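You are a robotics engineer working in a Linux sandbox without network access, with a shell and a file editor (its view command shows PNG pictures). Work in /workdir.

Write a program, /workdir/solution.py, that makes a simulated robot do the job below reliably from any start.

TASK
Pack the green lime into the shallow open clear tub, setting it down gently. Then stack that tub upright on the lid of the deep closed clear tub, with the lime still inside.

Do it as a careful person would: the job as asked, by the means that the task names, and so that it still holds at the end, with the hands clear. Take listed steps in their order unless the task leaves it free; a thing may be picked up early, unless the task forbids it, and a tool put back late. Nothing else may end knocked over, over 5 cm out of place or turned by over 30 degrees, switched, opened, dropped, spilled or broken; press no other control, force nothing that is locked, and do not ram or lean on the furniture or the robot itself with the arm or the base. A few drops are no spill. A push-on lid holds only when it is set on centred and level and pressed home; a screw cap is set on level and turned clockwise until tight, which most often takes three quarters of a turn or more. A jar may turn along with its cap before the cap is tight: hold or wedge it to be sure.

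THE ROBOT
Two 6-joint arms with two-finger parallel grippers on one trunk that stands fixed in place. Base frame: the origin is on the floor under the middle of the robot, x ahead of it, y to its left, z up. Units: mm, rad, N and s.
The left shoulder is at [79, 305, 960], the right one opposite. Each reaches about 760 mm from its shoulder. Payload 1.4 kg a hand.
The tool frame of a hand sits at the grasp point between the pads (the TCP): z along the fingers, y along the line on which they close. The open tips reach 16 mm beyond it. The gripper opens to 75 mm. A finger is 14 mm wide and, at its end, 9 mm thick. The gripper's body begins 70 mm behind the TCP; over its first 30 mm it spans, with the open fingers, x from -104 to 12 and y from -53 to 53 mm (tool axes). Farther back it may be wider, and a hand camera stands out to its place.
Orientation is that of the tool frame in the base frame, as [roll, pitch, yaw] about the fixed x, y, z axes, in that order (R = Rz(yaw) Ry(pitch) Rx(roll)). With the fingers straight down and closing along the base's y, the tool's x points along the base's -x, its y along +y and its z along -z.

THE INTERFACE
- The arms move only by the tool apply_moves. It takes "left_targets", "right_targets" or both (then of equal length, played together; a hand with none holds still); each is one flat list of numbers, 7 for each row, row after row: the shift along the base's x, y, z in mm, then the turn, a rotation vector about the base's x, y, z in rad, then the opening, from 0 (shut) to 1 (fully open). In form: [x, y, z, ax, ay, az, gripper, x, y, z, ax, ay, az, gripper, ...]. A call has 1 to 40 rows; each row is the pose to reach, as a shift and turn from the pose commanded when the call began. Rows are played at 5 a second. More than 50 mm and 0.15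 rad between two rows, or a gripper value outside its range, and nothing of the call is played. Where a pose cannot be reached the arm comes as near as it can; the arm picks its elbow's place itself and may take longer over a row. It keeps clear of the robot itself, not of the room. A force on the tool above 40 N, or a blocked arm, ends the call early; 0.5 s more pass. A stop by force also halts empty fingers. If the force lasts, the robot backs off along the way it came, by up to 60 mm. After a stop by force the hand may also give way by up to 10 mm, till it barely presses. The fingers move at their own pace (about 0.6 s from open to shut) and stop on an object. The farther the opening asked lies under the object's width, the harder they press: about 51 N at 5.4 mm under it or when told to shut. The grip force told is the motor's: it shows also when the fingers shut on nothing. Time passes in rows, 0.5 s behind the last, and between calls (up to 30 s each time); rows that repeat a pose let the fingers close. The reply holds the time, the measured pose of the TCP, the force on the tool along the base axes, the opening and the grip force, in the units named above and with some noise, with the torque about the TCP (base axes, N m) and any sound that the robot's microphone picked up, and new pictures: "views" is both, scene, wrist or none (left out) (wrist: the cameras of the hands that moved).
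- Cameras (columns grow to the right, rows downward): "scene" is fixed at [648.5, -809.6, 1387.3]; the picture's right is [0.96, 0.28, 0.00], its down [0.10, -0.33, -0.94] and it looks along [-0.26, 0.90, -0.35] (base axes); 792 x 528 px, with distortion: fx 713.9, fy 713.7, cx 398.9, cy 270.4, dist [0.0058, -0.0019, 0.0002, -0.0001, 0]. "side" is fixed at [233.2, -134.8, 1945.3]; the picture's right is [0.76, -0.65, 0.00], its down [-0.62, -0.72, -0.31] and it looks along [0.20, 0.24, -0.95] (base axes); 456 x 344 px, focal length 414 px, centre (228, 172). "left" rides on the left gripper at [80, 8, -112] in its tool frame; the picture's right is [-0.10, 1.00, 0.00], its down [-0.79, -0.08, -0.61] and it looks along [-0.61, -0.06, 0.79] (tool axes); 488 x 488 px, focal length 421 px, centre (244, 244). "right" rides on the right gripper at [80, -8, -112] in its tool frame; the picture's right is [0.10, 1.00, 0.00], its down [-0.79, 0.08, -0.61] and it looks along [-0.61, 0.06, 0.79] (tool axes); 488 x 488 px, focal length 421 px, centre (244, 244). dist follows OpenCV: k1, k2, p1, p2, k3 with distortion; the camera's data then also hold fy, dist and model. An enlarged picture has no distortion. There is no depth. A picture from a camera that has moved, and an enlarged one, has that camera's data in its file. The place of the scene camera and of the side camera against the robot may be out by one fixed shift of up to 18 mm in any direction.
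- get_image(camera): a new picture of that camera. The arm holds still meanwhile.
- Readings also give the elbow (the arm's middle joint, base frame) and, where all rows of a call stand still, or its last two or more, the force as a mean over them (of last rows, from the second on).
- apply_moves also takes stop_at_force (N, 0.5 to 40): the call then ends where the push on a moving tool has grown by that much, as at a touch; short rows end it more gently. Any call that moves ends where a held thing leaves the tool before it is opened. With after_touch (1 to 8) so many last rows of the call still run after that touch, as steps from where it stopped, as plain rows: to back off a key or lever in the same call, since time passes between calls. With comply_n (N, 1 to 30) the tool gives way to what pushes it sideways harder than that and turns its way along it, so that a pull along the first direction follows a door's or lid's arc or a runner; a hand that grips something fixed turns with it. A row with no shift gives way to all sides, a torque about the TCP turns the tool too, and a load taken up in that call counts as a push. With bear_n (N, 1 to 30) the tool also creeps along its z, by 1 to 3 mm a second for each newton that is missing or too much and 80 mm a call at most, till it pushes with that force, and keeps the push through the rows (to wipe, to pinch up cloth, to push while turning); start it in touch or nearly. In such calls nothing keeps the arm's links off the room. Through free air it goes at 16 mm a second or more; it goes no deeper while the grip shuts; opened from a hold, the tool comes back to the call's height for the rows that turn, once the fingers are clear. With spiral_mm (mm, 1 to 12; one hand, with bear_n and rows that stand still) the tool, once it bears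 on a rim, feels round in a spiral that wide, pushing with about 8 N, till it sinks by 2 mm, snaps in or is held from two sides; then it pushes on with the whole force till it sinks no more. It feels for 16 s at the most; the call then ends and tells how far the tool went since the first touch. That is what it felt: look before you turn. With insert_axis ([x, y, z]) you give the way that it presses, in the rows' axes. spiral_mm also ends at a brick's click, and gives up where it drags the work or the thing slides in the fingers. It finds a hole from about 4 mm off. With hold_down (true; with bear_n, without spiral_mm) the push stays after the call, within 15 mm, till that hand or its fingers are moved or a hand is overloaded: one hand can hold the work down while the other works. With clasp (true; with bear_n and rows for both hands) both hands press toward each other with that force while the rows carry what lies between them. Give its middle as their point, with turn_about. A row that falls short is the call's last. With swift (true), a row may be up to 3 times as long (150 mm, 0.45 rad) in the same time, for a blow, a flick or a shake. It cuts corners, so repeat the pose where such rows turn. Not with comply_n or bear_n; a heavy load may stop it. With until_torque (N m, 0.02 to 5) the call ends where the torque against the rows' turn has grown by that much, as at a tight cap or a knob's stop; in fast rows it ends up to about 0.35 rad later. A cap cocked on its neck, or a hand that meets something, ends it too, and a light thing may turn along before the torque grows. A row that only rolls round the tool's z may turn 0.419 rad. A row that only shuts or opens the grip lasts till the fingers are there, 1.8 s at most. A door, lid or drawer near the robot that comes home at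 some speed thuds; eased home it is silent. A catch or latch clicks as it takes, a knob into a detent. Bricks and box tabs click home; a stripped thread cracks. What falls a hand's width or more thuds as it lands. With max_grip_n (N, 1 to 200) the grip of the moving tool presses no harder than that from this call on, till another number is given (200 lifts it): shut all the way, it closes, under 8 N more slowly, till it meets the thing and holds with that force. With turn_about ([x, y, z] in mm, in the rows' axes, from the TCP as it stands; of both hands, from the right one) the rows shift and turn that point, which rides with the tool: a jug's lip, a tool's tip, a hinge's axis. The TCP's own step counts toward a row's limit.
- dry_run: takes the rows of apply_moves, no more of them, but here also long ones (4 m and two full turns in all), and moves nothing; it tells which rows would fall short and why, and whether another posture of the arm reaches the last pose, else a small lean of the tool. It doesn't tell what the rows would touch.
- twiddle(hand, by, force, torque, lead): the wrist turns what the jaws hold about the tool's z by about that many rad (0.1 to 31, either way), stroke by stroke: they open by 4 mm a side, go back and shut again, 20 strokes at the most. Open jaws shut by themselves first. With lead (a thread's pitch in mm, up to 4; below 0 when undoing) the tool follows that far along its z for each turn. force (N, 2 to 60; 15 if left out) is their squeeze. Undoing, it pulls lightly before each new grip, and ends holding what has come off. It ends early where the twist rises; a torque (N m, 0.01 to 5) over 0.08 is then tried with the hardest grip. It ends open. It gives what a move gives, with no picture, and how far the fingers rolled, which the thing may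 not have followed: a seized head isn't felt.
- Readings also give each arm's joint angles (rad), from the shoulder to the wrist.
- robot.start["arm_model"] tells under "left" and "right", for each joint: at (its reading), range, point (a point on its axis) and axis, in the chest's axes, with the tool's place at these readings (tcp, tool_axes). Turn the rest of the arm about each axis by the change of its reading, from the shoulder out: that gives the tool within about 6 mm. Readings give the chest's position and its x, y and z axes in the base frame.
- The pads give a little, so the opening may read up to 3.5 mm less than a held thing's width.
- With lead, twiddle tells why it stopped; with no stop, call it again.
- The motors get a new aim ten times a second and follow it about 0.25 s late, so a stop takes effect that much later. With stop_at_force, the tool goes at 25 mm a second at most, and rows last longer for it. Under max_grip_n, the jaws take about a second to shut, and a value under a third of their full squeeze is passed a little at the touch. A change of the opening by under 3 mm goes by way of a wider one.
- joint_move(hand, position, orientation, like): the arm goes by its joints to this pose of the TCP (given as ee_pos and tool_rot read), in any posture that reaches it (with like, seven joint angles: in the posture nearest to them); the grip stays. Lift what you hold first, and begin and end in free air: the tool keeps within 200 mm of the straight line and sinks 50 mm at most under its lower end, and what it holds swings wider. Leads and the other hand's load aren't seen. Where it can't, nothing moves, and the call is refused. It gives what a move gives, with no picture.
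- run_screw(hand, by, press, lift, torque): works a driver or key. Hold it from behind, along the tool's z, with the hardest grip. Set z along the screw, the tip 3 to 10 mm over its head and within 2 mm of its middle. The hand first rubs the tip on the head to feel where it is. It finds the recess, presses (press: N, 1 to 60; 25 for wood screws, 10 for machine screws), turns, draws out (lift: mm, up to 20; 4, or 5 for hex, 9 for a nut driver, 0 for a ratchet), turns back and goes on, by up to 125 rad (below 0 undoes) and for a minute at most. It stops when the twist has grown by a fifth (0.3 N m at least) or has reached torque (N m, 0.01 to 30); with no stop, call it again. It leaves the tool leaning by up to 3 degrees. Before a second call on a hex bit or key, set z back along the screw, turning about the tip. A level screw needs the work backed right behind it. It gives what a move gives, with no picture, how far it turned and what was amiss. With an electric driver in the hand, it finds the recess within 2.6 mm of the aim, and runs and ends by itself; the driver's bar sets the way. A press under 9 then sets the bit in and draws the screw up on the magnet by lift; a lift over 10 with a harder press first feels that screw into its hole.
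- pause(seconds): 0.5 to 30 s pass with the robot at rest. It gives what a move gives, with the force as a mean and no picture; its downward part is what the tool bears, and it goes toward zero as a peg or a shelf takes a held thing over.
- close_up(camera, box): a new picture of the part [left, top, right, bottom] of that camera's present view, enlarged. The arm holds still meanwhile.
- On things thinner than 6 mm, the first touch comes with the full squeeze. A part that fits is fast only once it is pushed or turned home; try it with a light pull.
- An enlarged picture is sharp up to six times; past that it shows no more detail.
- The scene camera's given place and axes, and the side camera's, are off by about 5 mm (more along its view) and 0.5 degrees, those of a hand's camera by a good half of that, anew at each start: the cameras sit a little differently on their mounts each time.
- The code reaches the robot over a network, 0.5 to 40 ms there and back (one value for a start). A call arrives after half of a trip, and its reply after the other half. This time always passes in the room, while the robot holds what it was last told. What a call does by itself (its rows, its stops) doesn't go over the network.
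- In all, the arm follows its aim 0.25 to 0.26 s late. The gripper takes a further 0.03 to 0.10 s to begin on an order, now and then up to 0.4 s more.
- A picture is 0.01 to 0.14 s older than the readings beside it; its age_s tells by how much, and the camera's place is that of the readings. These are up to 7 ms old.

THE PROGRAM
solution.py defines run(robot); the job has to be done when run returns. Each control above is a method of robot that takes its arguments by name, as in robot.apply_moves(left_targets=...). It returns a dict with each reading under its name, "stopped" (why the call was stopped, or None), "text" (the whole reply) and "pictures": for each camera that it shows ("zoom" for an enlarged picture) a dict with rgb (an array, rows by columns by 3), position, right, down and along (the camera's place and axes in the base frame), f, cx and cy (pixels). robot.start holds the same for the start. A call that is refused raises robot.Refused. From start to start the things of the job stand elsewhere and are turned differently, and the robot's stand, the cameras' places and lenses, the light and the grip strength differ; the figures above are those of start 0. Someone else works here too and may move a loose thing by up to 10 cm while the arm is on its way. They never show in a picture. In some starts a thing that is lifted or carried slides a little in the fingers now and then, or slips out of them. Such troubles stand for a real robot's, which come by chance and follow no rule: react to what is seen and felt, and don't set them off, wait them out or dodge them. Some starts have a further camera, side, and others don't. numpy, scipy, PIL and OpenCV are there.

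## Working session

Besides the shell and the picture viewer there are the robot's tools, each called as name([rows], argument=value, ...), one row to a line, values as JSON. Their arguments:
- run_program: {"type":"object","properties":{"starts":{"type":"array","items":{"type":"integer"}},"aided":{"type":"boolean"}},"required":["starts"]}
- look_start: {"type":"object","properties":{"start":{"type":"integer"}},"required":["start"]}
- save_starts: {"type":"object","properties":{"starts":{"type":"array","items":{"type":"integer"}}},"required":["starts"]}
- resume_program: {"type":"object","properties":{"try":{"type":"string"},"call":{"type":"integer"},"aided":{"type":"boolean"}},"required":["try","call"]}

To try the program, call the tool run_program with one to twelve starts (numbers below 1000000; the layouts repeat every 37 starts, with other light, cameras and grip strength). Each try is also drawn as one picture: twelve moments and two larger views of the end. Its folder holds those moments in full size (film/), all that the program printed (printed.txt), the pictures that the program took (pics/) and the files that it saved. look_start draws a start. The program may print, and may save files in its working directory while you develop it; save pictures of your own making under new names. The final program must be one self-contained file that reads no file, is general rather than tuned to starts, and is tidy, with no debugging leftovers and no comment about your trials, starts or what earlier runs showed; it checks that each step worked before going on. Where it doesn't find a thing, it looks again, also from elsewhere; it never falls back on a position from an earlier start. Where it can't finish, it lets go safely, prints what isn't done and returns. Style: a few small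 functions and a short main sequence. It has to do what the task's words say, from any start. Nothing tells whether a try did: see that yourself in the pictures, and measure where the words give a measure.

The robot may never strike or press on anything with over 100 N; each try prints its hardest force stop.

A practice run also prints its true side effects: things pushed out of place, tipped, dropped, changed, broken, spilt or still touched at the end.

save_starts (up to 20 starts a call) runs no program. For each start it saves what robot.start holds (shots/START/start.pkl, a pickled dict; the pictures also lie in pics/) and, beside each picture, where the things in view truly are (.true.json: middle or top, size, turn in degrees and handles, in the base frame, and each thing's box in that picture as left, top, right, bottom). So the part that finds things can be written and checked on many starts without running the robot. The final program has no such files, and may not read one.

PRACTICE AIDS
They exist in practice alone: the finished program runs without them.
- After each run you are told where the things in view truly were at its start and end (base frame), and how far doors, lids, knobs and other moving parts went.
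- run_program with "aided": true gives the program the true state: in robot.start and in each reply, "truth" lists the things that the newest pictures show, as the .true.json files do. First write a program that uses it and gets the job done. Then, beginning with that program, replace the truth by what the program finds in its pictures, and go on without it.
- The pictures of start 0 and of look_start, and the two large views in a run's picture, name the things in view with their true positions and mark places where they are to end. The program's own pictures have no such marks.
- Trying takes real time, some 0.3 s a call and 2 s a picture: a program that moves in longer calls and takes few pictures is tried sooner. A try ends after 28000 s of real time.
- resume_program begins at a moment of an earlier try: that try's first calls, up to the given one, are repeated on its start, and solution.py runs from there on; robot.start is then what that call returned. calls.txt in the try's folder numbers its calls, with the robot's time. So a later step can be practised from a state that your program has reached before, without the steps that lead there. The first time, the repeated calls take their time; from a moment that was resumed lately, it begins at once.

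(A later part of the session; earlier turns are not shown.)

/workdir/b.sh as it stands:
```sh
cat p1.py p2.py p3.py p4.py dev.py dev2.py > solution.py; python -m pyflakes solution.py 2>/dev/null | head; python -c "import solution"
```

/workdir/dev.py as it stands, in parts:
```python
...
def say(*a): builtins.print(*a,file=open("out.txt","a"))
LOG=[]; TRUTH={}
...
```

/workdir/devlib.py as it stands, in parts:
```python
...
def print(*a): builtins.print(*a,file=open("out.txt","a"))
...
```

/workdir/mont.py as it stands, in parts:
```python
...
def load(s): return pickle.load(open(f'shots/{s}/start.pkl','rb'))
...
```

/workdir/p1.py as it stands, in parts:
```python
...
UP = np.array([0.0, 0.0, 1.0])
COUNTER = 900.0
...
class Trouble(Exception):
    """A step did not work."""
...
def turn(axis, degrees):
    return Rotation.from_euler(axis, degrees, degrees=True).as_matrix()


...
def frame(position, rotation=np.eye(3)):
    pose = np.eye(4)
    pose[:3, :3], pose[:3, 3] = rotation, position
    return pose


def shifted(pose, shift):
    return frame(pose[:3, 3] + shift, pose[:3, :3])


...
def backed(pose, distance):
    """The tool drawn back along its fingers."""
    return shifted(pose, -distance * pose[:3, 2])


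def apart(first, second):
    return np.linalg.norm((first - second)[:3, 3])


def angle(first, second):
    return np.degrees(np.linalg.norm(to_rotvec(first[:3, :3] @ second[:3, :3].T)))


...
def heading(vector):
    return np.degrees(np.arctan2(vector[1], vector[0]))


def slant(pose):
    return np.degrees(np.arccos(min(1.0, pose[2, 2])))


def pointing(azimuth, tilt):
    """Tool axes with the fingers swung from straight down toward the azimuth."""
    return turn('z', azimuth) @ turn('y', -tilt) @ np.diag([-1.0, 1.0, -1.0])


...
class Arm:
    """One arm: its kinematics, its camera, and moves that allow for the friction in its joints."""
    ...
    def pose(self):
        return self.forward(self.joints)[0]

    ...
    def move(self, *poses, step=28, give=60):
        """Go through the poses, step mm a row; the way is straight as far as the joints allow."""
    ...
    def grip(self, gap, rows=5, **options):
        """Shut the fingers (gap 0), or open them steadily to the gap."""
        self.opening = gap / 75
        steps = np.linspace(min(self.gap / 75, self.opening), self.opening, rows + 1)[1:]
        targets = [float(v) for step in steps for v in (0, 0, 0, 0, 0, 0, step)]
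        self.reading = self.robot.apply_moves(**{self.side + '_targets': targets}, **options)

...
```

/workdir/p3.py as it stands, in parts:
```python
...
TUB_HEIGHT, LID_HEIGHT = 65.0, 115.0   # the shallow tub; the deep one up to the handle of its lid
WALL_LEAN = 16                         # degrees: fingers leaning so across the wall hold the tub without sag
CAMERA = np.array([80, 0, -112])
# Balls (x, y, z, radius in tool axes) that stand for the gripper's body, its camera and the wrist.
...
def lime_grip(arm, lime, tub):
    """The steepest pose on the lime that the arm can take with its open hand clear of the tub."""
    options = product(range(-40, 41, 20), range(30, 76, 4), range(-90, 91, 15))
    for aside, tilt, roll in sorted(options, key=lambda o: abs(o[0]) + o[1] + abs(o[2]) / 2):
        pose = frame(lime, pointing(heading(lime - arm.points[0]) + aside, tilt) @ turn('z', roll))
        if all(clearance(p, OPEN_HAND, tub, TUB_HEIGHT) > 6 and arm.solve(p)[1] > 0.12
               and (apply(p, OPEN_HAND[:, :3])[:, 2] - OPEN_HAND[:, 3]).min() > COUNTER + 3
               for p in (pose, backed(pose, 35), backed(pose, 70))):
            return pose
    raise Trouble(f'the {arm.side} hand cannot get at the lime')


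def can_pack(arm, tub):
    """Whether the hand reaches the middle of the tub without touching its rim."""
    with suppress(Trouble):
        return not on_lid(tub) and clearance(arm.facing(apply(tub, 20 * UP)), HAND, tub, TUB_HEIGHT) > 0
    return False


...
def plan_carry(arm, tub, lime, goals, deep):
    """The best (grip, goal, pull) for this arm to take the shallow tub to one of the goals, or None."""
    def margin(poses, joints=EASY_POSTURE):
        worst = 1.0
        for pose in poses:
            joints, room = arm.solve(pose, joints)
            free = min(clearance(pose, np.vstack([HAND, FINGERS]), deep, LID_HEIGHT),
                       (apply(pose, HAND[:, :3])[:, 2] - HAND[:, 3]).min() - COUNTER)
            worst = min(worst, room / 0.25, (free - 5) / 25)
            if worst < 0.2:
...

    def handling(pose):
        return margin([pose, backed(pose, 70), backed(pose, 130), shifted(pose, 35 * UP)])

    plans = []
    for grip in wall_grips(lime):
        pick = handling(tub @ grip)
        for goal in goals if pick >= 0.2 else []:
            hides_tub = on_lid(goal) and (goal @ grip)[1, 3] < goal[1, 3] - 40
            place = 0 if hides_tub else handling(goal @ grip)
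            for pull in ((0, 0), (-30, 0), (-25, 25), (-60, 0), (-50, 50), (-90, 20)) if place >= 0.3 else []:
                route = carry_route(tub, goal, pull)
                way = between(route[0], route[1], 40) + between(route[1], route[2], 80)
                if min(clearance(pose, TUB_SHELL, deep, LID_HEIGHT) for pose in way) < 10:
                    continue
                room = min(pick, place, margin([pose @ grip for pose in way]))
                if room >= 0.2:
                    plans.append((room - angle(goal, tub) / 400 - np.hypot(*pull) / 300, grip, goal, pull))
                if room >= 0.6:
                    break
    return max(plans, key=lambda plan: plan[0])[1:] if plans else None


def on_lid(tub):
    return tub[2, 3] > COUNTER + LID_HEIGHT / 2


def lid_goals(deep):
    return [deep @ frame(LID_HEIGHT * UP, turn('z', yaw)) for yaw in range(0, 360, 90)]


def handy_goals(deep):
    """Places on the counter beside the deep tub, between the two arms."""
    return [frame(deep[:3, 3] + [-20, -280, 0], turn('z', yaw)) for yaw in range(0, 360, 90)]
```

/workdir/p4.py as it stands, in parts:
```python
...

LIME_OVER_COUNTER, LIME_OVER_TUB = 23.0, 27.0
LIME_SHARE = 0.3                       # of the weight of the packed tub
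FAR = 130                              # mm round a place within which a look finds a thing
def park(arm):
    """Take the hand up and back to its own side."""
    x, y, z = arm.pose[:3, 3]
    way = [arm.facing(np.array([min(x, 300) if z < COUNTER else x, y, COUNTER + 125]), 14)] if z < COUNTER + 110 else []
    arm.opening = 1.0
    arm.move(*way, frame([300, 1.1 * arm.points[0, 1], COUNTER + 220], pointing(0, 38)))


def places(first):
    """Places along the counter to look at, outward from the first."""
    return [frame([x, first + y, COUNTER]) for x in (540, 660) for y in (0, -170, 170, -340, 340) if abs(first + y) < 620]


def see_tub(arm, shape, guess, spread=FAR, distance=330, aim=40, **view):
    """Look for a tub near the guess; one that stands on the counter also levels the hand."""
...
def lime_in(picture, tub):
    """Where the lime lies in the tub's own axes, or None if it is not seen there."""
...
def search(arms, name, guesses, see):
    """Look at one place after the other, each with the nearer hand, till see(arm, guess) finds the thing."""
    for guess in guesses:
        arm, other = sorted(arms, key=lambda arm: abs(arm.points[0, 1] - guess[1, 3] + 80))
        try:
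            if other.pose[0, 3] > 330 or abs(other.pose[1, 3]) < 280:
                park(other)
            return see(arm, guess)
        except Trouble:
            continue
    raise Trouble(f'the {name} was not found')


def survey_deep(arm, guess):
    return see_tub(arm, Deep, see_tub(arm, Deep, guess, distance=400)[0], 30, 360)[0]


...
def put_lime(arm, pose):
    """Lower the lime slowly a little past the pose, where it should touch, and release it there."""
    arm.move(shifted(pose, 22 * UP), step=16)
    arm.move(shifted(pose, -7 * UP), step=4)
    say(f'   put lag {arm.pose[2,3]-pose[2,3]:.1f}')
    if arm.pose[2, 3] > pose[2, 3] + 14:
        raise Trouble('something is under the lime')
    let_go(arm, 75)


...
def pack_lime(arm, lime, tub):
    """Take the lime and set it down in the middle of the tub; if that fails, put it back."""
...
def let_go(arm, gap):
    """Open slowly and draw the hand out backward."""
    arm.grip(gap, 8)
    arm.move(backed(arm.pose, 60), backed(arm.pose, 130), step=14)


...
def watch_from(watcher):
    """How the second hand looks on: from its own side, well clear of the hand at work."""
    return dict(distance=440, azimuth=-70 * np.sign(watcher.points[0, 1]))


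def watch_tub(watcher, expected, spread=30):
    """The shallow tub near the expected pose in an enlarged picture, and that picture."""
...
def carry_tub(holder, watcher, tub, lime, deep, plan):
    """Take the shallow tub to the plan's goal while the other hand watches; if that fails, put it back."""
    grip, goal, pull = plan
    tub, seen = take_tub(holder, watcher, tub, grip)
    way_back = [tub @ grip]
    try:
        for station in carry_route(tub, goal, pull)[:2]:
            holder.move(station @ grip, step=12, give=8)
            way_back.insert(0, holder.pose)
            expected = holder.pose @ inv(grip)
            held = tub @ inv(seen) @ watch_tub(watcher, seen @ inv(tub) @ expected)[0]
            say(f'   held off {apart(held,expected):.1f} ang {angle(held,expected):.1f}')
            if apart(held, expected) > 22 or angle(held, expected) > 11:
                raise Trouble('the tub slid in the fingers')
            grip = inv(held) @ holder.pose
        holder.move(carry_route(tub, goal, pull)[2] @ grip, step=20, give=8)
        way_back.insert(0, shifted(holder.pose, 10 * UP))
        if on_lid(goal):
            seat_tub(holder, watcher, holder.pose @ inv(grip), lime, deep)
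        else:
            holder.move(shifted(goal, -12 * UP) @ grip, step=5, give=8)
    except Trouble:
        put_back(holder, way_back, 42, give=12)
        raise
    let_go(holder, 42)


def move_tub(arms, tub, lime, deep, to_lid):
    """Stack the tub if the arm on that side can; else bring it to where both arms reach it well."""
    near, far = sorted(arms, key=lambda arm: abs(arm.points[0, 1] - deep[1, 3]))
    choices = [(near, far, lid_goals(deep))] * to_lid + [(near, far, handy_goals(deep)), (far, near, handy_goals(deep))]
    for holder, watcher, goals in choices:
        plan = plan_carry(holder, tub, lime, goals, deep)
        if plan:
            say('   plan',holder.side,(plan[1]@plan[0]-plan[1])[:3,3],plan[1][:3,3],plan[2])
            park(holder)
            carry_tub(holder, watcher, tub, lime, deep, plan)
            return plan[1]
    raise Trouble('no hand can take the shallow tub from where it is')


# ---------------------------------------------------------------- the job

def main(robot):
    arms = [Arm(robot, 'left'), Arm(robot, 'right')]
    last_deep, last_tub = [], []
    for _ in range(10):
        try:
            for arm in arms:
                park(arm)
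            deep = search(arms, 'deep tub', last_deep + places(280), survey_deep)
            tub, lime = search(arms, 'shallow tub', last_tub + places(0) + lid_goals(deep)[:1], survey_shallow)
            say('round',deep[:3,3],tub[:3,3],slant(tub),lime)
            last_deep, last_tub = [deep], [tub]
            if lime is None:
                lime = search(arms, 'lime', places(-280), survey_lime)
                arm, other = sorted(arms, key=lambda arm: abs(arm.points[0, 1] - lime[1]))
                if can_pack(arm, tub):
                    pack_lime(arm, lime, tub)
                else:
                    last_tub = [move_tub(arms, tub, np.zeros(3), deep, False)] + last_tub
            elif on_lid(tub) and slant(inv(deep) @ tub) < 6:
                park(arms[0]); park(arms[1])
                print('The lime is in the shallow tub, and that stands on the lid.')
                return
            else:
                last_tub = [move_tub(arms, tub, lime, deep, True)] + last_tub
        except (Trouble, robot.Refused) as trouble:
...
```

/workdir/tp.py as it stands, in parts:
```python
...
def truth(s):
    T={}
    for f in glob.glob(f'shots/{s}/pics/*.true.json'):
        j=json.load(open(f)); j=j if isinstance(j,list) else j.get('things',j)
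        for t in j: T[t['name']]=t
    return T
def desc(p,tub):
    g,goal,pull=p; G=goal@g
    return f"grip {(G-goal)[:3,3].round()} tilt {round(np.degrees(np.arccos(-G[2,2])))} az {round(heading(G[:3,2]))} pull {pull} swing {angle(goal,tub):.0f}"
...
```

View /workdir/my/a.png

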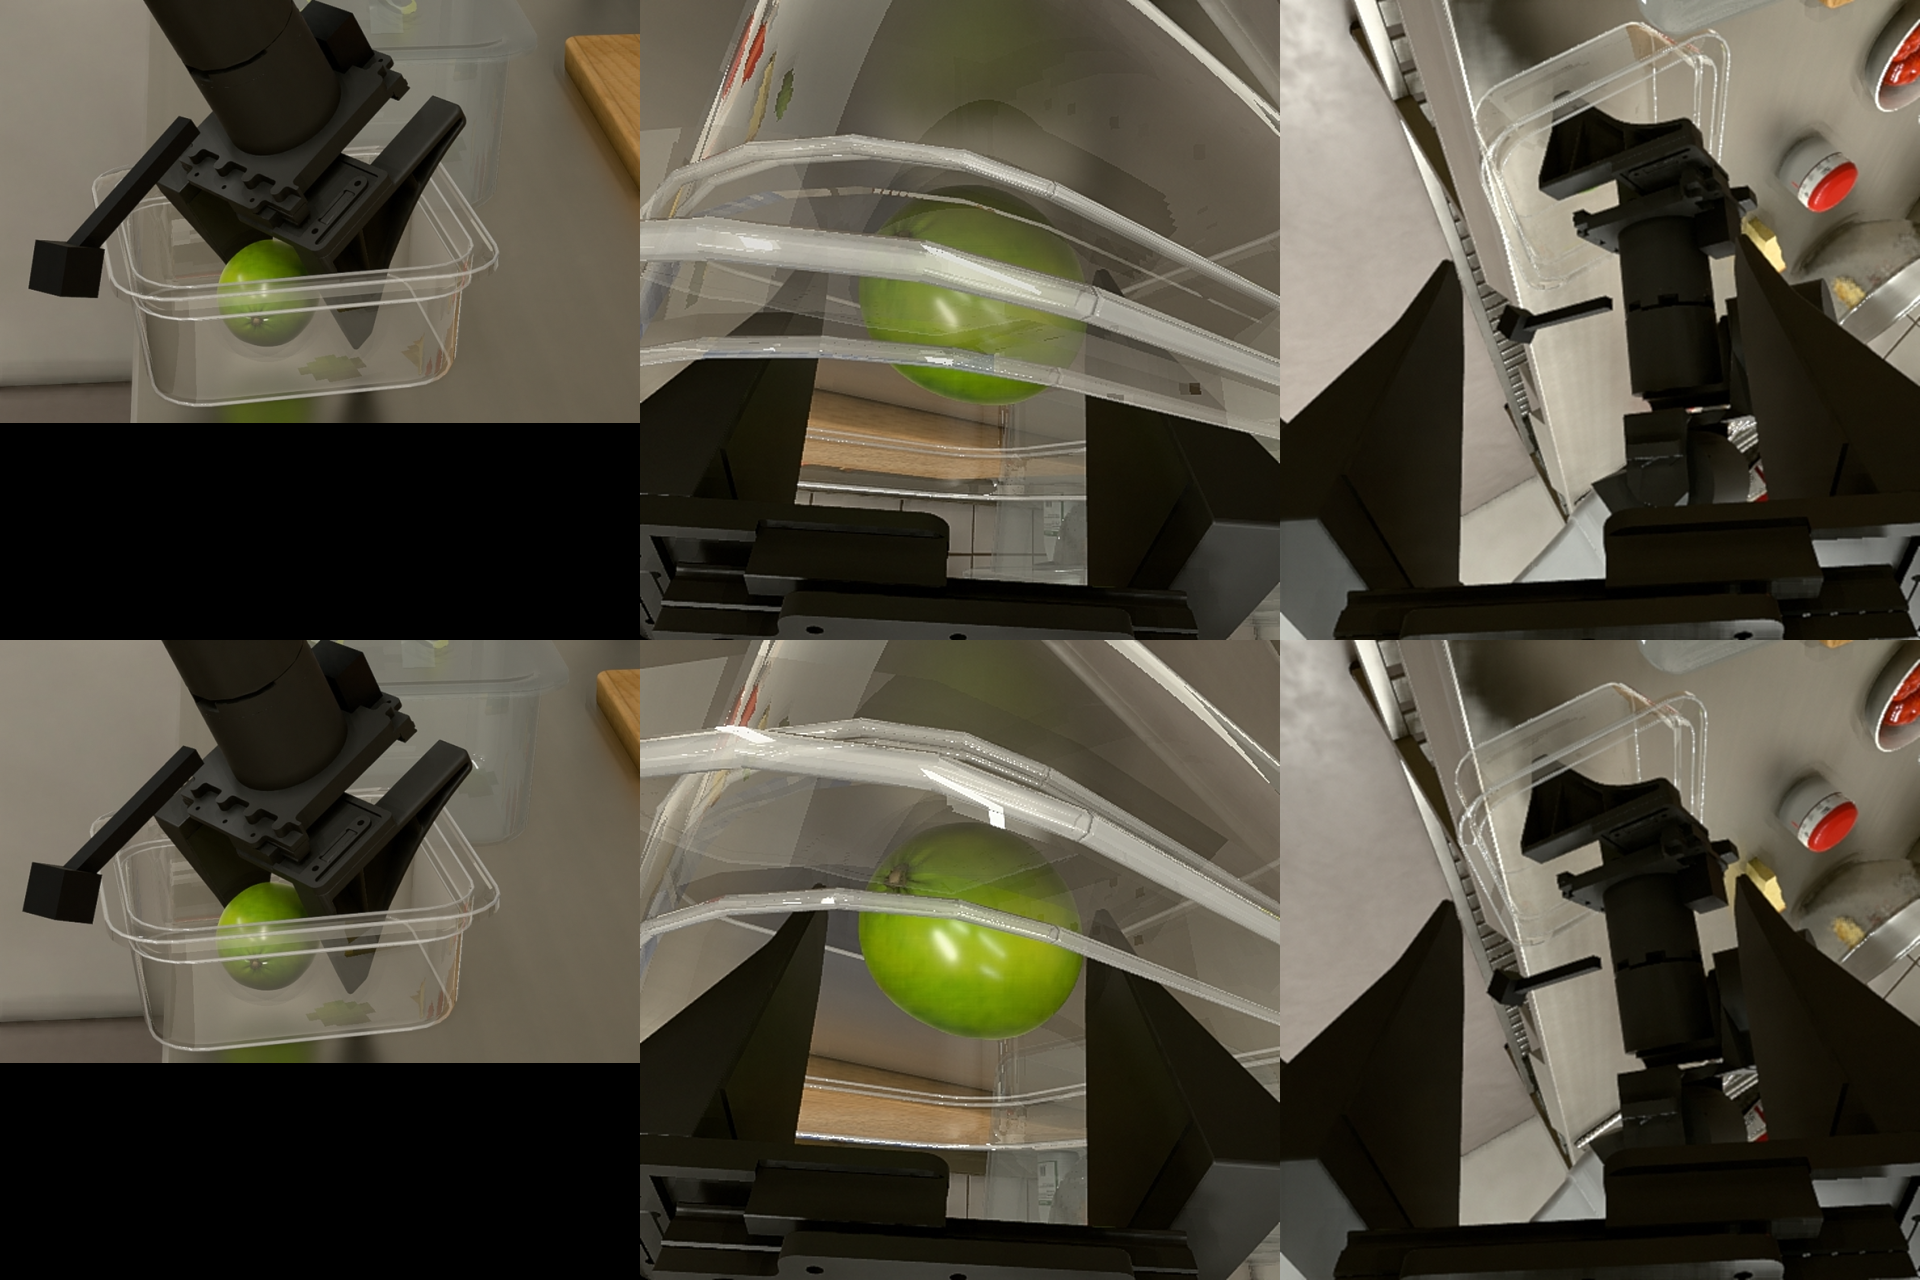

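```bash
cd /workdir; python - <<'E'
s=open('p3.py').read()
s=s.replace("        pose = frame(lime, pointing(heading(lime - arm.points[0]) + aside, tilt) @ turn('z', roll))","        pose = frame(place, pointing(heading(lime - arm.points[0]) + aside, tilt) @ turn('z', roll))")
s=s.replace("    options = product(range(-40, 41, 20), range(30, 76, 4)","    place = [*lime[:2], COUNTER + LIME_OVER_COUNTER]\n    options = product(range(-40, 41, 20), range(30, 76, 4)")
s=s.replace("CAMERA = np","LIME_OVER_COUNTER, LIME_OVER_TUB = 23.0, 27.0\nCAMERA = np")
s=s.replace('''    def handling(pose):
        return margin([pose, backed(pose, 70), backed(pose, 130), shifted(pose, 35 * UP)])
''','''    def handling(pose):
        return margin([pose, backed(pose, 70), backed(pose, 130), shifted(pose, 35 * UP)])

    def hides(place, grip):
        return (place @ grip - place)[1, 3] * np.sign(arm.points[0, 1]) < -35
''')
s=s.replace('''            hides_tub = on_lid(goal) and (goal @ grip)[1, 3] < goal[1, 3] - 40
            place = 0 if hides_tub else handling(goal @ grip)
''','''            place = 0 if on_lid(goal) and hides(goal, grip) else handling(goal @ grip)
''')
s=s.replace("plans.append((room - angle(goal, tub) / 400 - np.hypot(*pull) / 300, grip, goal, pull))","plans.append((room - angle(goal, tub) / 400 - np.hypot(*pull) / 300 - hides(tub, grip), grip, goal, pull))")
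s=s.replace("return max(plans, key=lambda plan: plan[0])[1:] if plans else None","return max(plans, key=lambda plan: plan[0], default=None)").replace("The best (grip, goal, pull)","The best (score, grip, goal, pull)")
open('p3.py','w').write(s)

s=open('p4.py').read()
s=s.replace("LIME_OVER_COUNTER, LIME_OVER_TUB = 23.0, 27.0\n","")
s=s.replace("        raise Trouble('something is under the lime')\n    let_go(arm, 75)","        raise Trouble('something is under the lime')\n    let_go(arm, arm.gap + 12)")
s=s.replace("        self.opening = gap / 75","        self.opening = min(gap / 75, 1.0)")
s=s.replace("return see_tub(arm, Deep, see_tub(arm, Deep, guess, distance=400)[0], 30, 360)[0]","""deep = see_tub(arm, Deep, guess, distance=430, aim=70)[0]
    return see_tub(arm, Deep, deep, 30, 430, 70)[0] if apart(deep, guess) > 60 else deep""")
s=s.replace("    grip, goal, pull = plan\n","    _, grip, goal, pull = plan\n")
i=s.index('def move_tub')
s=s[:i]+'''def move_tub(arms, tub, lime, deep, to_lid):
    """Stack the tub if the arm on that side can; else bring it to where both arms reach it well. Return the goal."""
    holder, watcher = by_distance(arms, deep[:3, 3])
    plan = to_lid and plan_carry(holder, tub, lime, lid_goals(deep), deep)
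    if not plan:
        plans = [plan_carry(arm, tub, lime, handy_goals(deep), deep) or (-9,) for arm in (holder, watcher)]
        if plans[1][0] > plans[0][0]:
            holder, watcher, plans = watcher, holder, plans[::-1]
        plan = plans[0]
    if len(plan) == 1:
        raise Trouble('no hand can take the shallow tub from where it is')
    say('   plan',holder.side,(plan[2]@plan[1]-plan[2])[:3,3],plan[2][:3,3],plan[3])
    park(holder)
    carry_tub(holder, watcher, tub, lime, deep, plan)
    return plan[2]


def is_stacked(arms, tub, deep):
    """Whether the shallow tub is seen level on the middle of the lid, with the lime in it."""
    if not on_lid(tub):
        return False
    holder, watcher = by_distance(arms, deep[:3, 3])
    park(holder)
    deep, watcher.view = see_tub(watcher, Deep, deep, 40, aim=95, **watch_from(watcher))
    tub, picture = watch_tub(watcher, tub, 50)
    stack = inv(deep) @ tub
    say('   stack',stack[:3,3],slant(stack),lime_in(picture,tub))
    return slant(stack) < 6 and apart(stack, frame(LID_HEIGHT * UP)) < 25 and lime_in(picture, tub) is not None


# ---------------------------------------------------------------- the job

def main(robot):
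    arms = [Arm(robot, 'left'), Arm(robot, 'right')]
    last_deep, last_tub = [], []
    for _ in range(7):
        try:
            for arm in arms:
                park(arm)
            deep = search(arms, 'deep tub', last_deep + places(280), survey_deep)
            tub, lime = search(arms, 'shallow tub', last_tub + places(0) + lid_goals(deep)[:1], survey_shallow)
            say('round',deep[:3,3],tub[:3,3],slant(tub),lime)
            last_deep, last_tub = [deep], [tub]
            if lime is None:
                lime = search(arms, 'lime', places(-280), survey_lime)
                arm = by_distance(arms, lime)[0]
                if can_pack(arm, tub):
                    pack_lime(arm, lime, tub)
                else:
                    last_tub.insert(0, move_tub(arms, tub, np.zeros(3), deep, False))
                continue
            if not is_stacked(arms, tub, deep):
                last_tub.insert(0, move_tub(arms, tub, lime, deep, True))
                if not is_stacked(arms, last_tub[0], deep):
                    continue
            park(arms[0]); park(arms[1])
            print('The lime is in the shallow tub, and that stands on the lid.')
            return
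        except (Trouble, robot.Refused) as trouble:
            say('TROUBLE',len(LOG)-1,trouble)
    print('Not done.')
'''
s=s.replace('''def places(first):''','''def by_distance(arms, point):
    return sorted(arms, key=lambda arm: abs(arm.points[0, 1] - point[1]))


def places(first):''')
s=s.replace("sorted(arms, key=lambda arm: abs(arm.points[0, 1] - guess[1, 3] + 80))","by_distance(arms, guess[:3, 3] - [0, 80, 0])")
s=s.replace("    arm.opening = 1.0\n    arm.move(*way, frame([300, 1.1 * arm.points[0, 1], COUNTER + 220], pointing(0, 38)))","    home, arm.opening = frame([300, 1.1 * arm.points[0, 1], COUNTER + 220], pointing(0, 38)), 1.0\n    if apart(arm.pose, home) > 25:\n        arm.move(*way, home)")
s=s.replace('''            if other.pose[0, 3] > 330 or abs(other.pose[1, 3]) < 280:
                park(other)
''','''            park(other)
''')
open('p4.py','w').write(s)
s=open('p1.py').read().replace("        self.opening = gap / 75","        self.opening = min(gap / 75, 1.0)"); open('p1.py','w').write(s)
E
sh b.sh
cat > tp2.py <<'E'
from tp import *
st=pickle.load(open(f'shots/0/start.pkl','rb')); left,right=[Arm(types.SimpleNamespace(start=st),h) for h in('left','right')]
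for s in (9,13,19,21,22,26,28,31):
    T=truth(s); tub=frame(np.r_[T['leaf tub']['centre'][:2],900],turn('z',T['leaf tub']['yaw'])); deep=frame(np.r_[T['clear tub']['centre'][:2],900],turn('z',-90)); lime=np.array([0,0,27.])
    for a in (left,right):
        p=plan_carry(a,tub,lime,handy_goals(deep),deep)
        print(s,a.side,p and (round(p[0],2),desc(p[1:],tub)))
for dx in (490,540,590):
  for dy in (230,280,330):
    deep=frame([dx,dy,900],turn('z',-90)); p=plan_carry(left,handy_goals(deep)[0],lime,lid_goals(deep),deep); q=plan_carry(left,lid_goals(deep)[0]@frame([0,0,0],turn('x',10)),lime,lid_goals(deep),deep)
    print(dx,dy,p and round(p[0],2),q and round(q[0],2))
E
python tp2.py
```

```text
9 left (np.float64(0.98), 'grip [-75. -17.  41.] tilt 38 az -69 pull (0, 0) swing 6')
9 right (np.float64(0.98), 'grip [ 14. -68.  41.] tilt 34 az 26 pull (0, 0) swing 6')
13 left (np.float64(0.96), 'grip [-75.  -9.  41.] tilt 25 az -53 pull (0, 0) swing 16')
13 right (np.float64(0.96), 'grip [ 24. -68.  41.] tilt 47 az 15 pull (0, 0) swing 16')
19 left (np.float64(-0.51), 'grip [-68. -24.  41.] tilt 47 az -75 pull (0, 0) swing 39')
19 right (np.float64(0.9), 'grip [ 24. -75.  41.] tilt 47 az 15 pull (0, 0) swing 39')
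21 left None
21 right (np.float64(0.97), 'grip [-68.  29.  41.] tilt 52 az 77 pull (0, 0) swing 11')
22 left (np.float64(0.41), 'grip [-75.  -4.  41.] tilt 19 az -33 pull (0, 0) swing 24')
22 right (np.float64(0.94), 'grip [ 14. -68.  41.] tilt 34 az 26 pull (0, 0) swing 24')
26 left (np.float64(-0.51), 'grip [-75. -29.  41.] tilt 52 az -77 pull (0, 0) swing 53')
26 right (np.float64(0.91), 'grip [ 11. -75.  41.] tilt 29 az 31 pull (0, 0) swing 37')
28 left (np.float64(0.97), 'grip [-68.  -6.  41.] tilt 22 az -44 pull (0, 0) swing 7')
28 right (np.float64(0.98), 'grip [-68.  11.  41.] tilt 29 az 59 pull (0, 0) swing 7')
31 left (np.float64(-0.52), 'grip [-75. -29.  41.] tilt 52 az -77 pull (0, 0) swing 56')
31 right (np.float64(0.92), 'grip [ 17. -75.  41.] tilt 38 az 21 pull (0, 0) swing 34')
490 230 0.6 0.64
490 280 0.6 0.64
490 330 0.6 0.64
540 230 0.6 0.64
540 280 0.6 0.64
540 330 0.6 0.64
590 230 0.5 0.64
590 280 0.6 0.64
590 330 0.5 0.64
```

run_program(starts=[9,1,5,11,13,22], aided=true)

```text
start 9: the program ran to its end; ended at 271 s after 79 calls; force stops 0; side effects: none; picture: runs/021_start9/film.png
truly, at the start (base frame, mm): lime middle [669.0, -288.0, 923.0], turned -126.0 degrees; leaf tub middle [522.0, 22.0, 932.0], turned -174.0 degrees; tub lid middle [590.0, 230.0, 1006.0], turned -90.0 degrees; clear tub middle [590.0, 230.0, 950.0], turned -90.0 degrees; chicory leaf middle [553.0, 570.0, 907.0], turned -88.0 degrees; baking drawer middle [627.0, 522.0, 731.0], slid to 0.0 (shut 0.0, open 380.0); chicory leaf middle [633.0, 570.0, 906.0], turned -88.0 degrees
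truly, at the end (base frame, mm): lime middle [524.0, 28.0, 927.0], turned -90.0 degrees; leaf tub middle [524.0, 26.0, 932.0], turned -172.0 degrees; tub lid middle [590.0, 230.0, 1006.0], turned -90.0 degrees; clear tub middle [590.0, 230.0, 950.0], turned -90.0 degrees
truly, parts that move: baking drawer slides from 0 (shut) to 380 (open) mm: 0 at the start, 0 to 0 on the way, 0 at the end; dial turns from 0 (shut) to 355 (open) degrees: 0 at the start, 0 to 0 on the way, 0 at the end; cloth drawer slides from 0 (shut) to 380 (open) mm: 0 at the start, 0 to 0 on the way, 0 at the end
Not done.

start 1: the program ran to its end; ended at 154 s after 58 calls; force stops 0; side effects: none; picture: runs/021_start1/film.png
truly, at the start (base frame, mm): lime middle [593.0, -360.0, 923.0], turned -12.0 degrees; leaf tub middle [517.0, -55.0, 932.0], turned -157.0 degrees; tub lid middle [540.0, 280.0, 1006.0], turned -90.0 degrees; clear tub middle [540.0, 280.0, 950.0], turned -90.0 degrees; cloth drawer middle [577.0, 38.0, 731.0], slid to 0.0 (shut 0.0, open 380.0); baking drawer middle [577.0, 572.0, 731.0], slid to 0.0 (shut 0.0, open 380.0); hard cheese middle [716.0, -202.0, 918.0], turned -75.0 degrees; sponge middle [715.0, -470.0, 916.0]
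truly, at the end (base frame, mm): lime middle [541.0, 276.0, 1042.0], turned 2.0 degrees; leaf tub middle [537.0, 276.0, 1047.0], turned -179.0 degrees; tub lid middle [540.0, 280.0, 1006.0], turned -90.0 degrees; clear tub middle [540.0, 280.0, 950.0], turned -90.0 degrees; chicory leaf middle [503.0, 620.0, 907.0], turned -88.0 degrees
truly, parts that move: cloth drawer slides from 0 (shut) to 380 (open) mm: 0 at the start, 0 to 0 on the way, 0 at the end; baking drawer slides from 0 (shut) to 380 (open) mm: 0 at the start, 0 to 0 on the way, 0 at the end; dial turns from 0 (shut) to 355 (open) degrees: 0 at the start, 0 to 0 on the way, 0 at the end
The lime is in the shallow tub, and that stands on the lid.

start 5: the program ran to its end; ended at 712 s after 252 calls; force stops 0; side effects: leaf tub tipped; picture: runs/021_start5/film.png
truly, at the start (base frame, mm): lime middle [615.0, -263.0, 923.0], turned -111.0 degrees; leaf tub middle [482.0, -53.0, 932.0], turned 24.0 degrees; tub lid middle [540.0, 230.0, 1006.0], turned -90.0 degrees; clear tub middle [540.0, 230.0, 950.0], turned -90.0 degrees; baking drawer middle [577.0, 522.0, 731.0], slid to 0.0 (shut 0.0, open 380.0); chicory leaf middle [583.0, 570.0, 906.0], turned -88.0 degrees; hard cheese middle [716.0, -252.0, 918.0], turned -75.0 degrees; cloth drawer middle [577.0, -12.0, 731.0], slid to 0.0 (shut 0.0, open 380.0)
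truly, at the end (base frame, mm): lime middle [502.0, 15.0, 929.0], turned 38.0 degrees; leaf tub middle [543.0, 31.0, 970.0], turned 8.0 degrees; tub lid middle [541.0, 231.0, 1006.0], turned -90.0 degrees; clear tub middle [540.0, 231.0, 950.0], turned -90.0 degrees
truly, parts that move: baking drawer slides from 0 (shut) to 380 (open) mm: 0 at the start, 0 to 0 on the way, 0 at the end; cloth drawer slides from 0 (shut) to 380 (open) mm: 0 at the start, 0 to 0 on the way, 0 at the end; dial turns from 0 (shut) to 355 (open) degrees: 0 at the start, 0 to 0 on the way, 0 at the end
Not done.

start 11: the program ran to its end; ended at 315 s after 114 calls; force stops 0; side effects: none; picture: runs/021_start11/film.png
truly, at the start (base frame, mm): lime middle [488.0, -403.0, 923.0], turned -170.0 degrees; leaf tub middle [496.0, -121.0, 932.0], turned 146.0 degrees; tub lid middle [540.0, 280.0, 1006.0], turned -90.0 degrees; clear tub middle [540.0, 280.0, 950.0], turned -90.0 degrees; chicory leaf middle [503.0, 620.0, 907.0], turned -88.0 degrees; cloth drawer middle [577.0, 38.0, 731.0], slid to 0.0 (shut 0.0, open 380.0); baking drawer middle [577.0, 572.0, 731.0], slid to 0.0 (shut 0.0, open 380.0); low dariole mould middle [674.0, -718.0, 922.0], turned -90.0 degrees; steel kitchen scale middle [533.0, -911.0, 910.0], turned -70.0 degrees; chicory leaf middle [583.0, 620.0, 906.0], turned -88.0 degrees; sponge middle [715.0, -470.0, 916.0]
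truly, at the end (base frame, mm): lime middle [538.0, 282.0, 1042.0], turned -100.0 degrees; leaf tub middle [540.0, 274.0, 1047.0], turned 179.0 degrees; tub lid middle [540.0, 280.0, 1006.0], turned -90.0 degrees; clear tub middle [540.0, 280.0, 950.0], turned -90.0 degrees; chicory leaf middle [503.0, 620.0, 907.0], turned -88.0 degrees
truly, parts that move: cloth drawer slides from 0 (shut) to 380 (open) mm: 0 at the start, 0 to 0 on the way, 0 at the end; baking drawer slides from 0 (shut) to 380 (open) mm: 0 at the start, 0 to 0 on the way, 0 at the end; dial turns from 0 (shut) to 355 (open) degrees: 0 at the start, 0 to 0 on the way, 0 at the end
The lime is in the shallow tub, and that stands on the lid.

start 13: the program ran to its end; ended at 236 s after 83 calls; force stops 0; side effects: none; picture: runs/021_start13/film.png
truly, at the start (base frame, mm): lime middle [422.0, -309.0, 923.0], turned 77.0 degrees; leaf tub middle [533.0, 76.0, 932.0], turned -164.0 degrees; tub lid middle [540.0, 280.0, 1006.0], turned -90.0 degrees; clear tub middle [540.0, 280.0, 950.0], turned -90.0 degrees; chicory leaf middle [503.0, 620.0, 907.0], turned -88.0 degrees; cloth drawer middle [577.0, 38.0, 731.0], slid to 0.0 (shut 0.0, open 380.0); baking drawer middle [577.0, 572.0, 731.0], slid to 0.0 (shut 0.0, open 380.0); chicory leaf middle [583.0, 620.0, 906.0], turned -88.0 degrees; sponge middle [715.0, -470.0, 916.0]
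truly, at the end (base frame, mm): lime middle [539.0, 273.0, 1042.0], turned 101.0 degrees; leaf tub middle [536.0, 272.0, 1047.0], turned 179.0 degrees; tub lid middle [540.0, 280.0, 1006.0], turned -90.0 degrees; clear tub middle [540.0, 280.0, 950.0], turned -90.0 degrees; chicory leaf middle [503.0, 620.0, 907.0], turned -88.0 degrees
truly, parts that move: cloth drawer slides from 0 (shut) to 380 (open) mm: 0 at the start, 0 to 0 on the way, 0 at the end; baking drawer slides from 0 (shut) to 380 (open) mm: 0 at the start, 0 to 0 on the way, 0 at the end; dial turns from 0 (shut) to 355 (open) degrees: 0 at the start, 0 to 0 on the way, 0 at the end
The lime is in the shallow tub, and that stands on the lid.

start 22: the program ran to its end; ended at 413 s after 127 calls; force stops 0; side effects: none; picture: runs/021_start22/film.png
truly, at the start (base frame, mm): lime middle [489.0, -253.0, 923.0], turned 150.0 degrees; leaf tub middle [500.0, 85.0, 932.0], turned 156.0 degrees; tub lid middle [540.0, 330.0, 1006.0], turned -90.0 degrees; clear tub middle [540.0, 330.0, 950.0], turned -90.0 degrees; cloth drawer middle [577.0, 88.0, 731.0], slid to 0.0 (shut 0.0, open 380.0); chicory leaf middle [503.0, 670.0, 907.0], turned -88.0 degrees; sponge middle [715.0, -420.0, 916.0]; hard cheese middle [716.0, -152.0, 918.0], turned -75.0 degrees; baking drawer middle [577.0, 622.0, 731.0], slid to 0.0 (shut 0.0, open 380.0)
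truly, at the end (base frame, mm): lime middle [545.0, 309.0, 1042.0], turned -142.0 degrees; leaf tub middle [536.0, 330.0, 1047.0], turned 179.0 degrees; tub lid middle [540.0, 330.0, 1006.0], turned -90.0 degrees; clear tub middle [540.0, 330.0, 950.0], turned -90.0 degrees; dial middle [750.0, -30.0, 948.0], turned to 0.0 degrees (shut 0.0, open 355.0); kitchen timer middle [750.0, -30.0, 917.0], turned -90.0 degrees; stewed tomato middle [823.0, 93.0, 915.0], turned -63.0 degrees; hard cheese middle [716.0, -152.0, 918.0], turned -75.0 degrees; stewed tomato middle [846.0, 55.0, 916.0], turned 0.0 degrees; tomato dish middle [845.0, 80.0, 916.0], turned -90.0 degrees; stewed tomato middle [867.0, 93.0, 917.0], turned 148.0 degrees; cloth drawer middle [577.0, 88.0, 731.0], slid to 0.0 (shut 0.0, open 380.0)
truly, parts that move: cloth drawer slides from 0 (shut) to 380 (open) mm: 0 at the start, 0 to 0 on the way, 0 at the end; baking drawer slides from 0 (shut) to 380 (open) mm: 0 at the start, 0 to 0 on the way, 0 at the end; dial turns from 0 (shut) to 355 (open) degrees: 0 at the start, 0 to 0 on the way, 0 at the end
Not done.
```

```bash
cd /workdir; for s in 9 5 11 22; do echo == $s; grep -E "TROUBLE|seat|held|put|#|round|plan|stack|sp30 true .*[0-9]\] y.* t[1-9]|NONE sp[1345]0 " runs/021_start$s/out.txt | cut -c1-170 | head -42; done;  grep -hE "seat|stack" runs/021_start{1,13}/out.txt
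```

```text
== 9
  7 deep 0.24 NONE sp30 
  11 deep 0.25 NONE sp30 
  15 deep 0.22 NONE sp30 
round [539.8   4.6 900. ] [528.2  21.5 900. ] 0.005728740307783448 None
   put lag 2.4
  44 deep 0.24 NONE sp30 
  49 deep 0.22 NONE sp30 
round [536.5  52.9 900. ] [533.6  25.2 900. ] 0.05762418956048659 [-0.1  0.1 27. ]
TROUBLE 54 no hand can take the shallow tub from where it is
round [562.1  28.2 900. ] [533.2  24.9 900. ] 0.025207506532410353 [-0.1  0.  27. ]
TROUBLE 59 no hand can take the shallow tub from where it is
round [548.5  21.9 900. ] [530.2  23.8 900. ] 0.0065122606149204025 [-0.1 -0.2 27. ]
TROUBLE 64 no hand can take the shallow tub from where it is
round [574.7  40.2 875.7] [530.4  23.6 900. ] 0.0 [-0.1 -0.  27. ]
TROUBLE 69 no hand can take the shallow tub from where it is
round [572.   39.2 872.1] [530.1  23.4 900. ] 0.0 [-0.1 -0.1 27. ]
TROUBLE 74 no hand can take the shallow tub from where it is
round [572.5  40.7 869.6] [530.6  23.2 900. ] 0.0 [-0.  -0.1 27. ]
TROUBLE 79 no hand can take the shallow tub from where it is
== 5
round [513.  243.6 906. ] [482.2 -54.8 900. ] 8.537736462515945e-06 None
   put lag -3.3
round [539.5 229.8 900. ] [481.4 -53.1 900. ] 0.0 [ 0.3 -0.6 27. ]
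   plan left [28.  68.6 40.9] [ 539.5  229.8 1015. ] (0, 0)
  42 shal 0.67  sp30 true [478.0, -48.0, 945.0] y25.0 t4 err [ 2.4 -4.4 -0.1] slant 3.6
   held off 3.7 ang 0.8
   held off 2.8 ang 0.3
   seat along -4.6 across -5.7 gap 40.2 ang 2.4 lime [ 2.2  5.  27. ] seen True
   seat along -4.2 across -0.2 gap 6.7 ang 1.8 lime [ 1.5  3.6 27. ] seen True
   seat along 2.0 across 2.7 gap -4.7 ang 1.6 lime [ 0.  -0.6 27. ] seen True
   seat along -1.7 across -0.7 gap -0.0 ang 2.0 lime [ 0.2 -0.7 27. ] seen True
   seat along 2.5 across -2.3 gap -1.6 ang 1.6 lime [ 0.1 -1.2 27. ] seen True
   seat along 1.9 across -0.0 gap 10.3 ang 0.9 lime [ 0.  -1.2 27. ] seen True
   seat along -1.1 across 2.4 gap -3.0 ang 1.6 lime [ 0.2 -0.6 27. ] seen True
   seat along -4.8 across 0.8 gap -2.6 ang 1.3 lime [ 0.1 -0.8 27. ] seen True
   seat along 2.4 across -2.3 gap -1.7 ang 1.8 lime [ 0.1 -1.  27. ] seen True
   seat along 4.2 across -1.4 gap 8.4 ang 1.4 lime [-0.  -1.1 27. ] seen True
   # 69  ['left hand out of reach, approached as far as the arm can: row 13 (row 13: the arm would meet the other arm; short by 17.0 mm and 0.017 rad)']
   # 70  ['left hand out of reach, approached as far as the arm can: row 1 (row 1: the arm would meet the other arm; short by 19.0 mm and 0.017 rad)']
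   # 71  ['left hand out of reach, approached as far as the arm can: row 1 (row 1: the arm would meet the other arm; short by 19.0 mm and 0.017 rad)']
   # 72  ['left hand out of reach, approached as far as the arm can: row 1 (row 1: the arm would meet the other arm; short by 9.0 mm and 0.017 rad)']
TROUBLE 72 row 1 steps farther than a row can; nothing moved
TROUBLE 109 the shallow tub was not found
TROUBLE 145 the shallow tub was not found
TROUBLE 180 the shallow tub was not found
TROUBLE 215 the shallow tub was not found
TROUBLE 251 the shallow tub was not found
== 11
round [529.3 284.2 900. ] [ 495.  -108.1  900. ] 0.0 None
   put lag -1.8
round [531. 285. 900.] [ 493.7 -105.4  900. ] 1.4787793334710982e-06 [ 3.9 -4.5 27. ]
   plan left [28.4 68.5 40.9] [ 531.  285. 1015.] (-25, 25)
   held off 24.7 ang 1.8
   # 46  ["left hand out of reach, approached as far as the arm can: row 1 (row 1: the arm can't take that pose from this posture; short by 0.0 mm and 0.07 rad)"]
TROUBLE 47 the tub slid in the fingers
round [528.6 284.9 900. ] [ 495.4 -113.9  900. ] 0.0025781367328955476 [ 3.8 -4.2 27. ]
   plan left [28.3 68.5 40.9] [ 528.6  284.9 1015. ] (-25, 25)
  64 shal 0.74  sp30 true [494.0, -120.0, 949.0] y143.0 t2 err [-1.  -2.1  0.5] slant 2.1
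   held off 3.0 ang 0.6
  66 shal 0.59  sp30 true [472.0, -101.0, 1063.0] y145.0 t1 err [-1.2 -1.3 -1.3] slant 0.5
   held off 9.4 ang 2.2
   # 67  ['left hand out of reach, approached as far as the arm can: row 2 (row 2: the arm is stretched; short by 11.0 mm and 0.017 rad)']
TROUBLE 73 the left hand did not get there
round [530.3 285.7 900. ] [ 498.1 -117.9  900. ] 0.0021733939710088493 [ 3.8 -4.1 27. ]
   plan left [33.6 68.7 40.9] [ 530.3  285.7 1015. ] (-30, 0)
  90 shal 0.74  sp30 true [493.0, -118.0, 946.0] y142.0 t3 err [ 1.6 -4.3  0.8] slant 3.1
   held off 4.5 ang 0.8
  92 shal 0.56  sp30 true [474.0, -126.0, 1077.0] y144.0 t4 err [ 2.1 -3.3  0.2] slant 3.9
   held off 8.9 ang 3.2
   seat along 5.6 across 8.4 gap 37.1 ang 2.8 lime [ 4.  -2.9 27. ] seen True
   seat along -3.5 across 1.8 gap 12.8 ang 1.4 lime [ 3.9 -3.6 27. ] seen True
   seat along -4.0 across -3.2 gap -0.1 ang 1.3 lime [ 4.1 -3.4 27. ] seen True
   seat along 6.3 across 2.3 gap -1.5 ang 2.3 lime [ 4.1 -3.3 27. ] seen True
   seat along -1.2 across 0.9 gap 9.9 ang 1.4 lime [ 4.  -3.6 27. ] seen True
   seat along -1.8 across -1.2 gap -5.0 ang 1.2 lime [ 4.1 -3.9 27. ] seen True
   stack [  6.1   1.2 116.6] 1.0117223439916931 [ 4.1 -3.5 27. ]
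== 22
round [536.6 327.5 900. ] [498.3  97.5 900. ] 2.2588727439225506e-06 None
   put lag -1.4
round [536.9 326.8 900. ] [500.2  86.3 900. ] 2.3614212264245028e-05 [-5.8 -7.5 27. ]
   plan right [ 20.1 -68.4  40.9] [516.9  46.8 900. ] (0, 0)
  41 shal 0.50  sp30 true [498.0, 88.0, 950.0] y156.0 t3 err [ 0.8  0.4 -0.5] slant 3.4
   held off 9.3 ang 0.4
  43 shal 0.47  sp30 true [498.0, 87.0, 963.0] y156.0 t1 err [ 1.5  0.2 -0.6] slant 0.6
   held off 0.9 ang 0.3
round [536.1 326.3 900. ] [521.2  52.4 900. ] 0.0 [-6.9 -9.6 27. ]
   plan left [28.9 68.3 40.9] [ 536.1  326.3 1015. ] (0, 0)
  64 shal 0.69  sp30 true [518.0, 42.0, 949.0] y176.0 t3 err [-6.8  9.2  0.3] slant 2.9
   held off 2.7 ang 0.2
   # 65 stopped in row 11 (left hand): the held thing left the tool; the commanded pose is now the []
TROUBLE 67 stopped in row 11 (left hand): the held thing left the tool; the commanded pose is now the measured one
round [536.1 328.5 900. ] [513.6  37.8 900. ] 0.00019031493608274915 [-7.4 22.1 27. ]
   plan left [28.2 68.5 40.9] [ 536.1  328.5 1015. ] (0, 0)
  84 shal 0.74  sp30 true [507.0, 31.0, 951.0] y164.0 t3 err [-7.5  8.4  0.2] slant 3.0
   held off 4.3 ang 0.9
  86 shal 0.58  sp30 true [520.0, 25.0, 1083.0] y165.0 t1 err [-7.2 10.   0.2] slant 0.9
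   held off 2.3 ang 0.2
   seat along 3.6 across 0.0 gap 32.1 ang 1.1 lime [-7.4 22.1 27. ] seen False
   seat along 3.3 across 0.4 gap -3.7 ang 1.0 lime [-7.4 22.1 27. ] seen False
   stack [  2.5   1.7 111.8] 1.1950637942096078 None
round [637.  328.3 937.9] [ 533.6  329.4 1009.2] 0.3209423003012463 [-6.7 21.7 27. ]
  110 deep 0.22 NONE sp40 
TROUBLE 110 the deep tub is not where it was expected
round [639.3 332.  941.9] [ 533.8  329.1 1009.5] 0.2090776294435641 [-6.6 21.6 27. ]
  119 deep 0.20 NONE sp40 
TROUBLE 119 the deep tub is not where it was expected
round [636.8 331.9 941.5] [ 533.6  328.9 1009.2] 0.259397042470896 [-6.6 21.7 27. ]
  127 deep 0.21 NONE sp40 
TROUBLE 127 the deep tub is not where it was expected
   seat along 12.8 across -10.8 gap 38.4 ang 3.6 lime [ 4.7 -0.  27. ] seen True
   seat along -1.4 across 1.2 gap 8.9 ang 1.7 lime [ 3.8 -0.5 27. ] seen True
   seat along -2.8 across -0.6 gap -2.0 ang 2.5 lime [ 3.9 -1.2 27. ] seen True
   stack [  3.3  -1.5 113.3] 1.471304160195802 [ 3.9 -0.7 27. ]
   seat along -0.1 across 5.2 gap 46.2 ang 4.2 lime [ 3.6 13.1 27. ] seen True
   seat along 1.3 across 1.3 gap 0.3 ang 1.9 lime [ 2.4  1.5 27. ] seen True
   seat along -2.3 across 0.7 gap -0.8 ang 1.4 lime [ 2.4  1.5 27. ] seen True
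   stack [ -5.2   1.3 110.7] 1.6667461542332738 [ 2.3  1.7 27. ]
```

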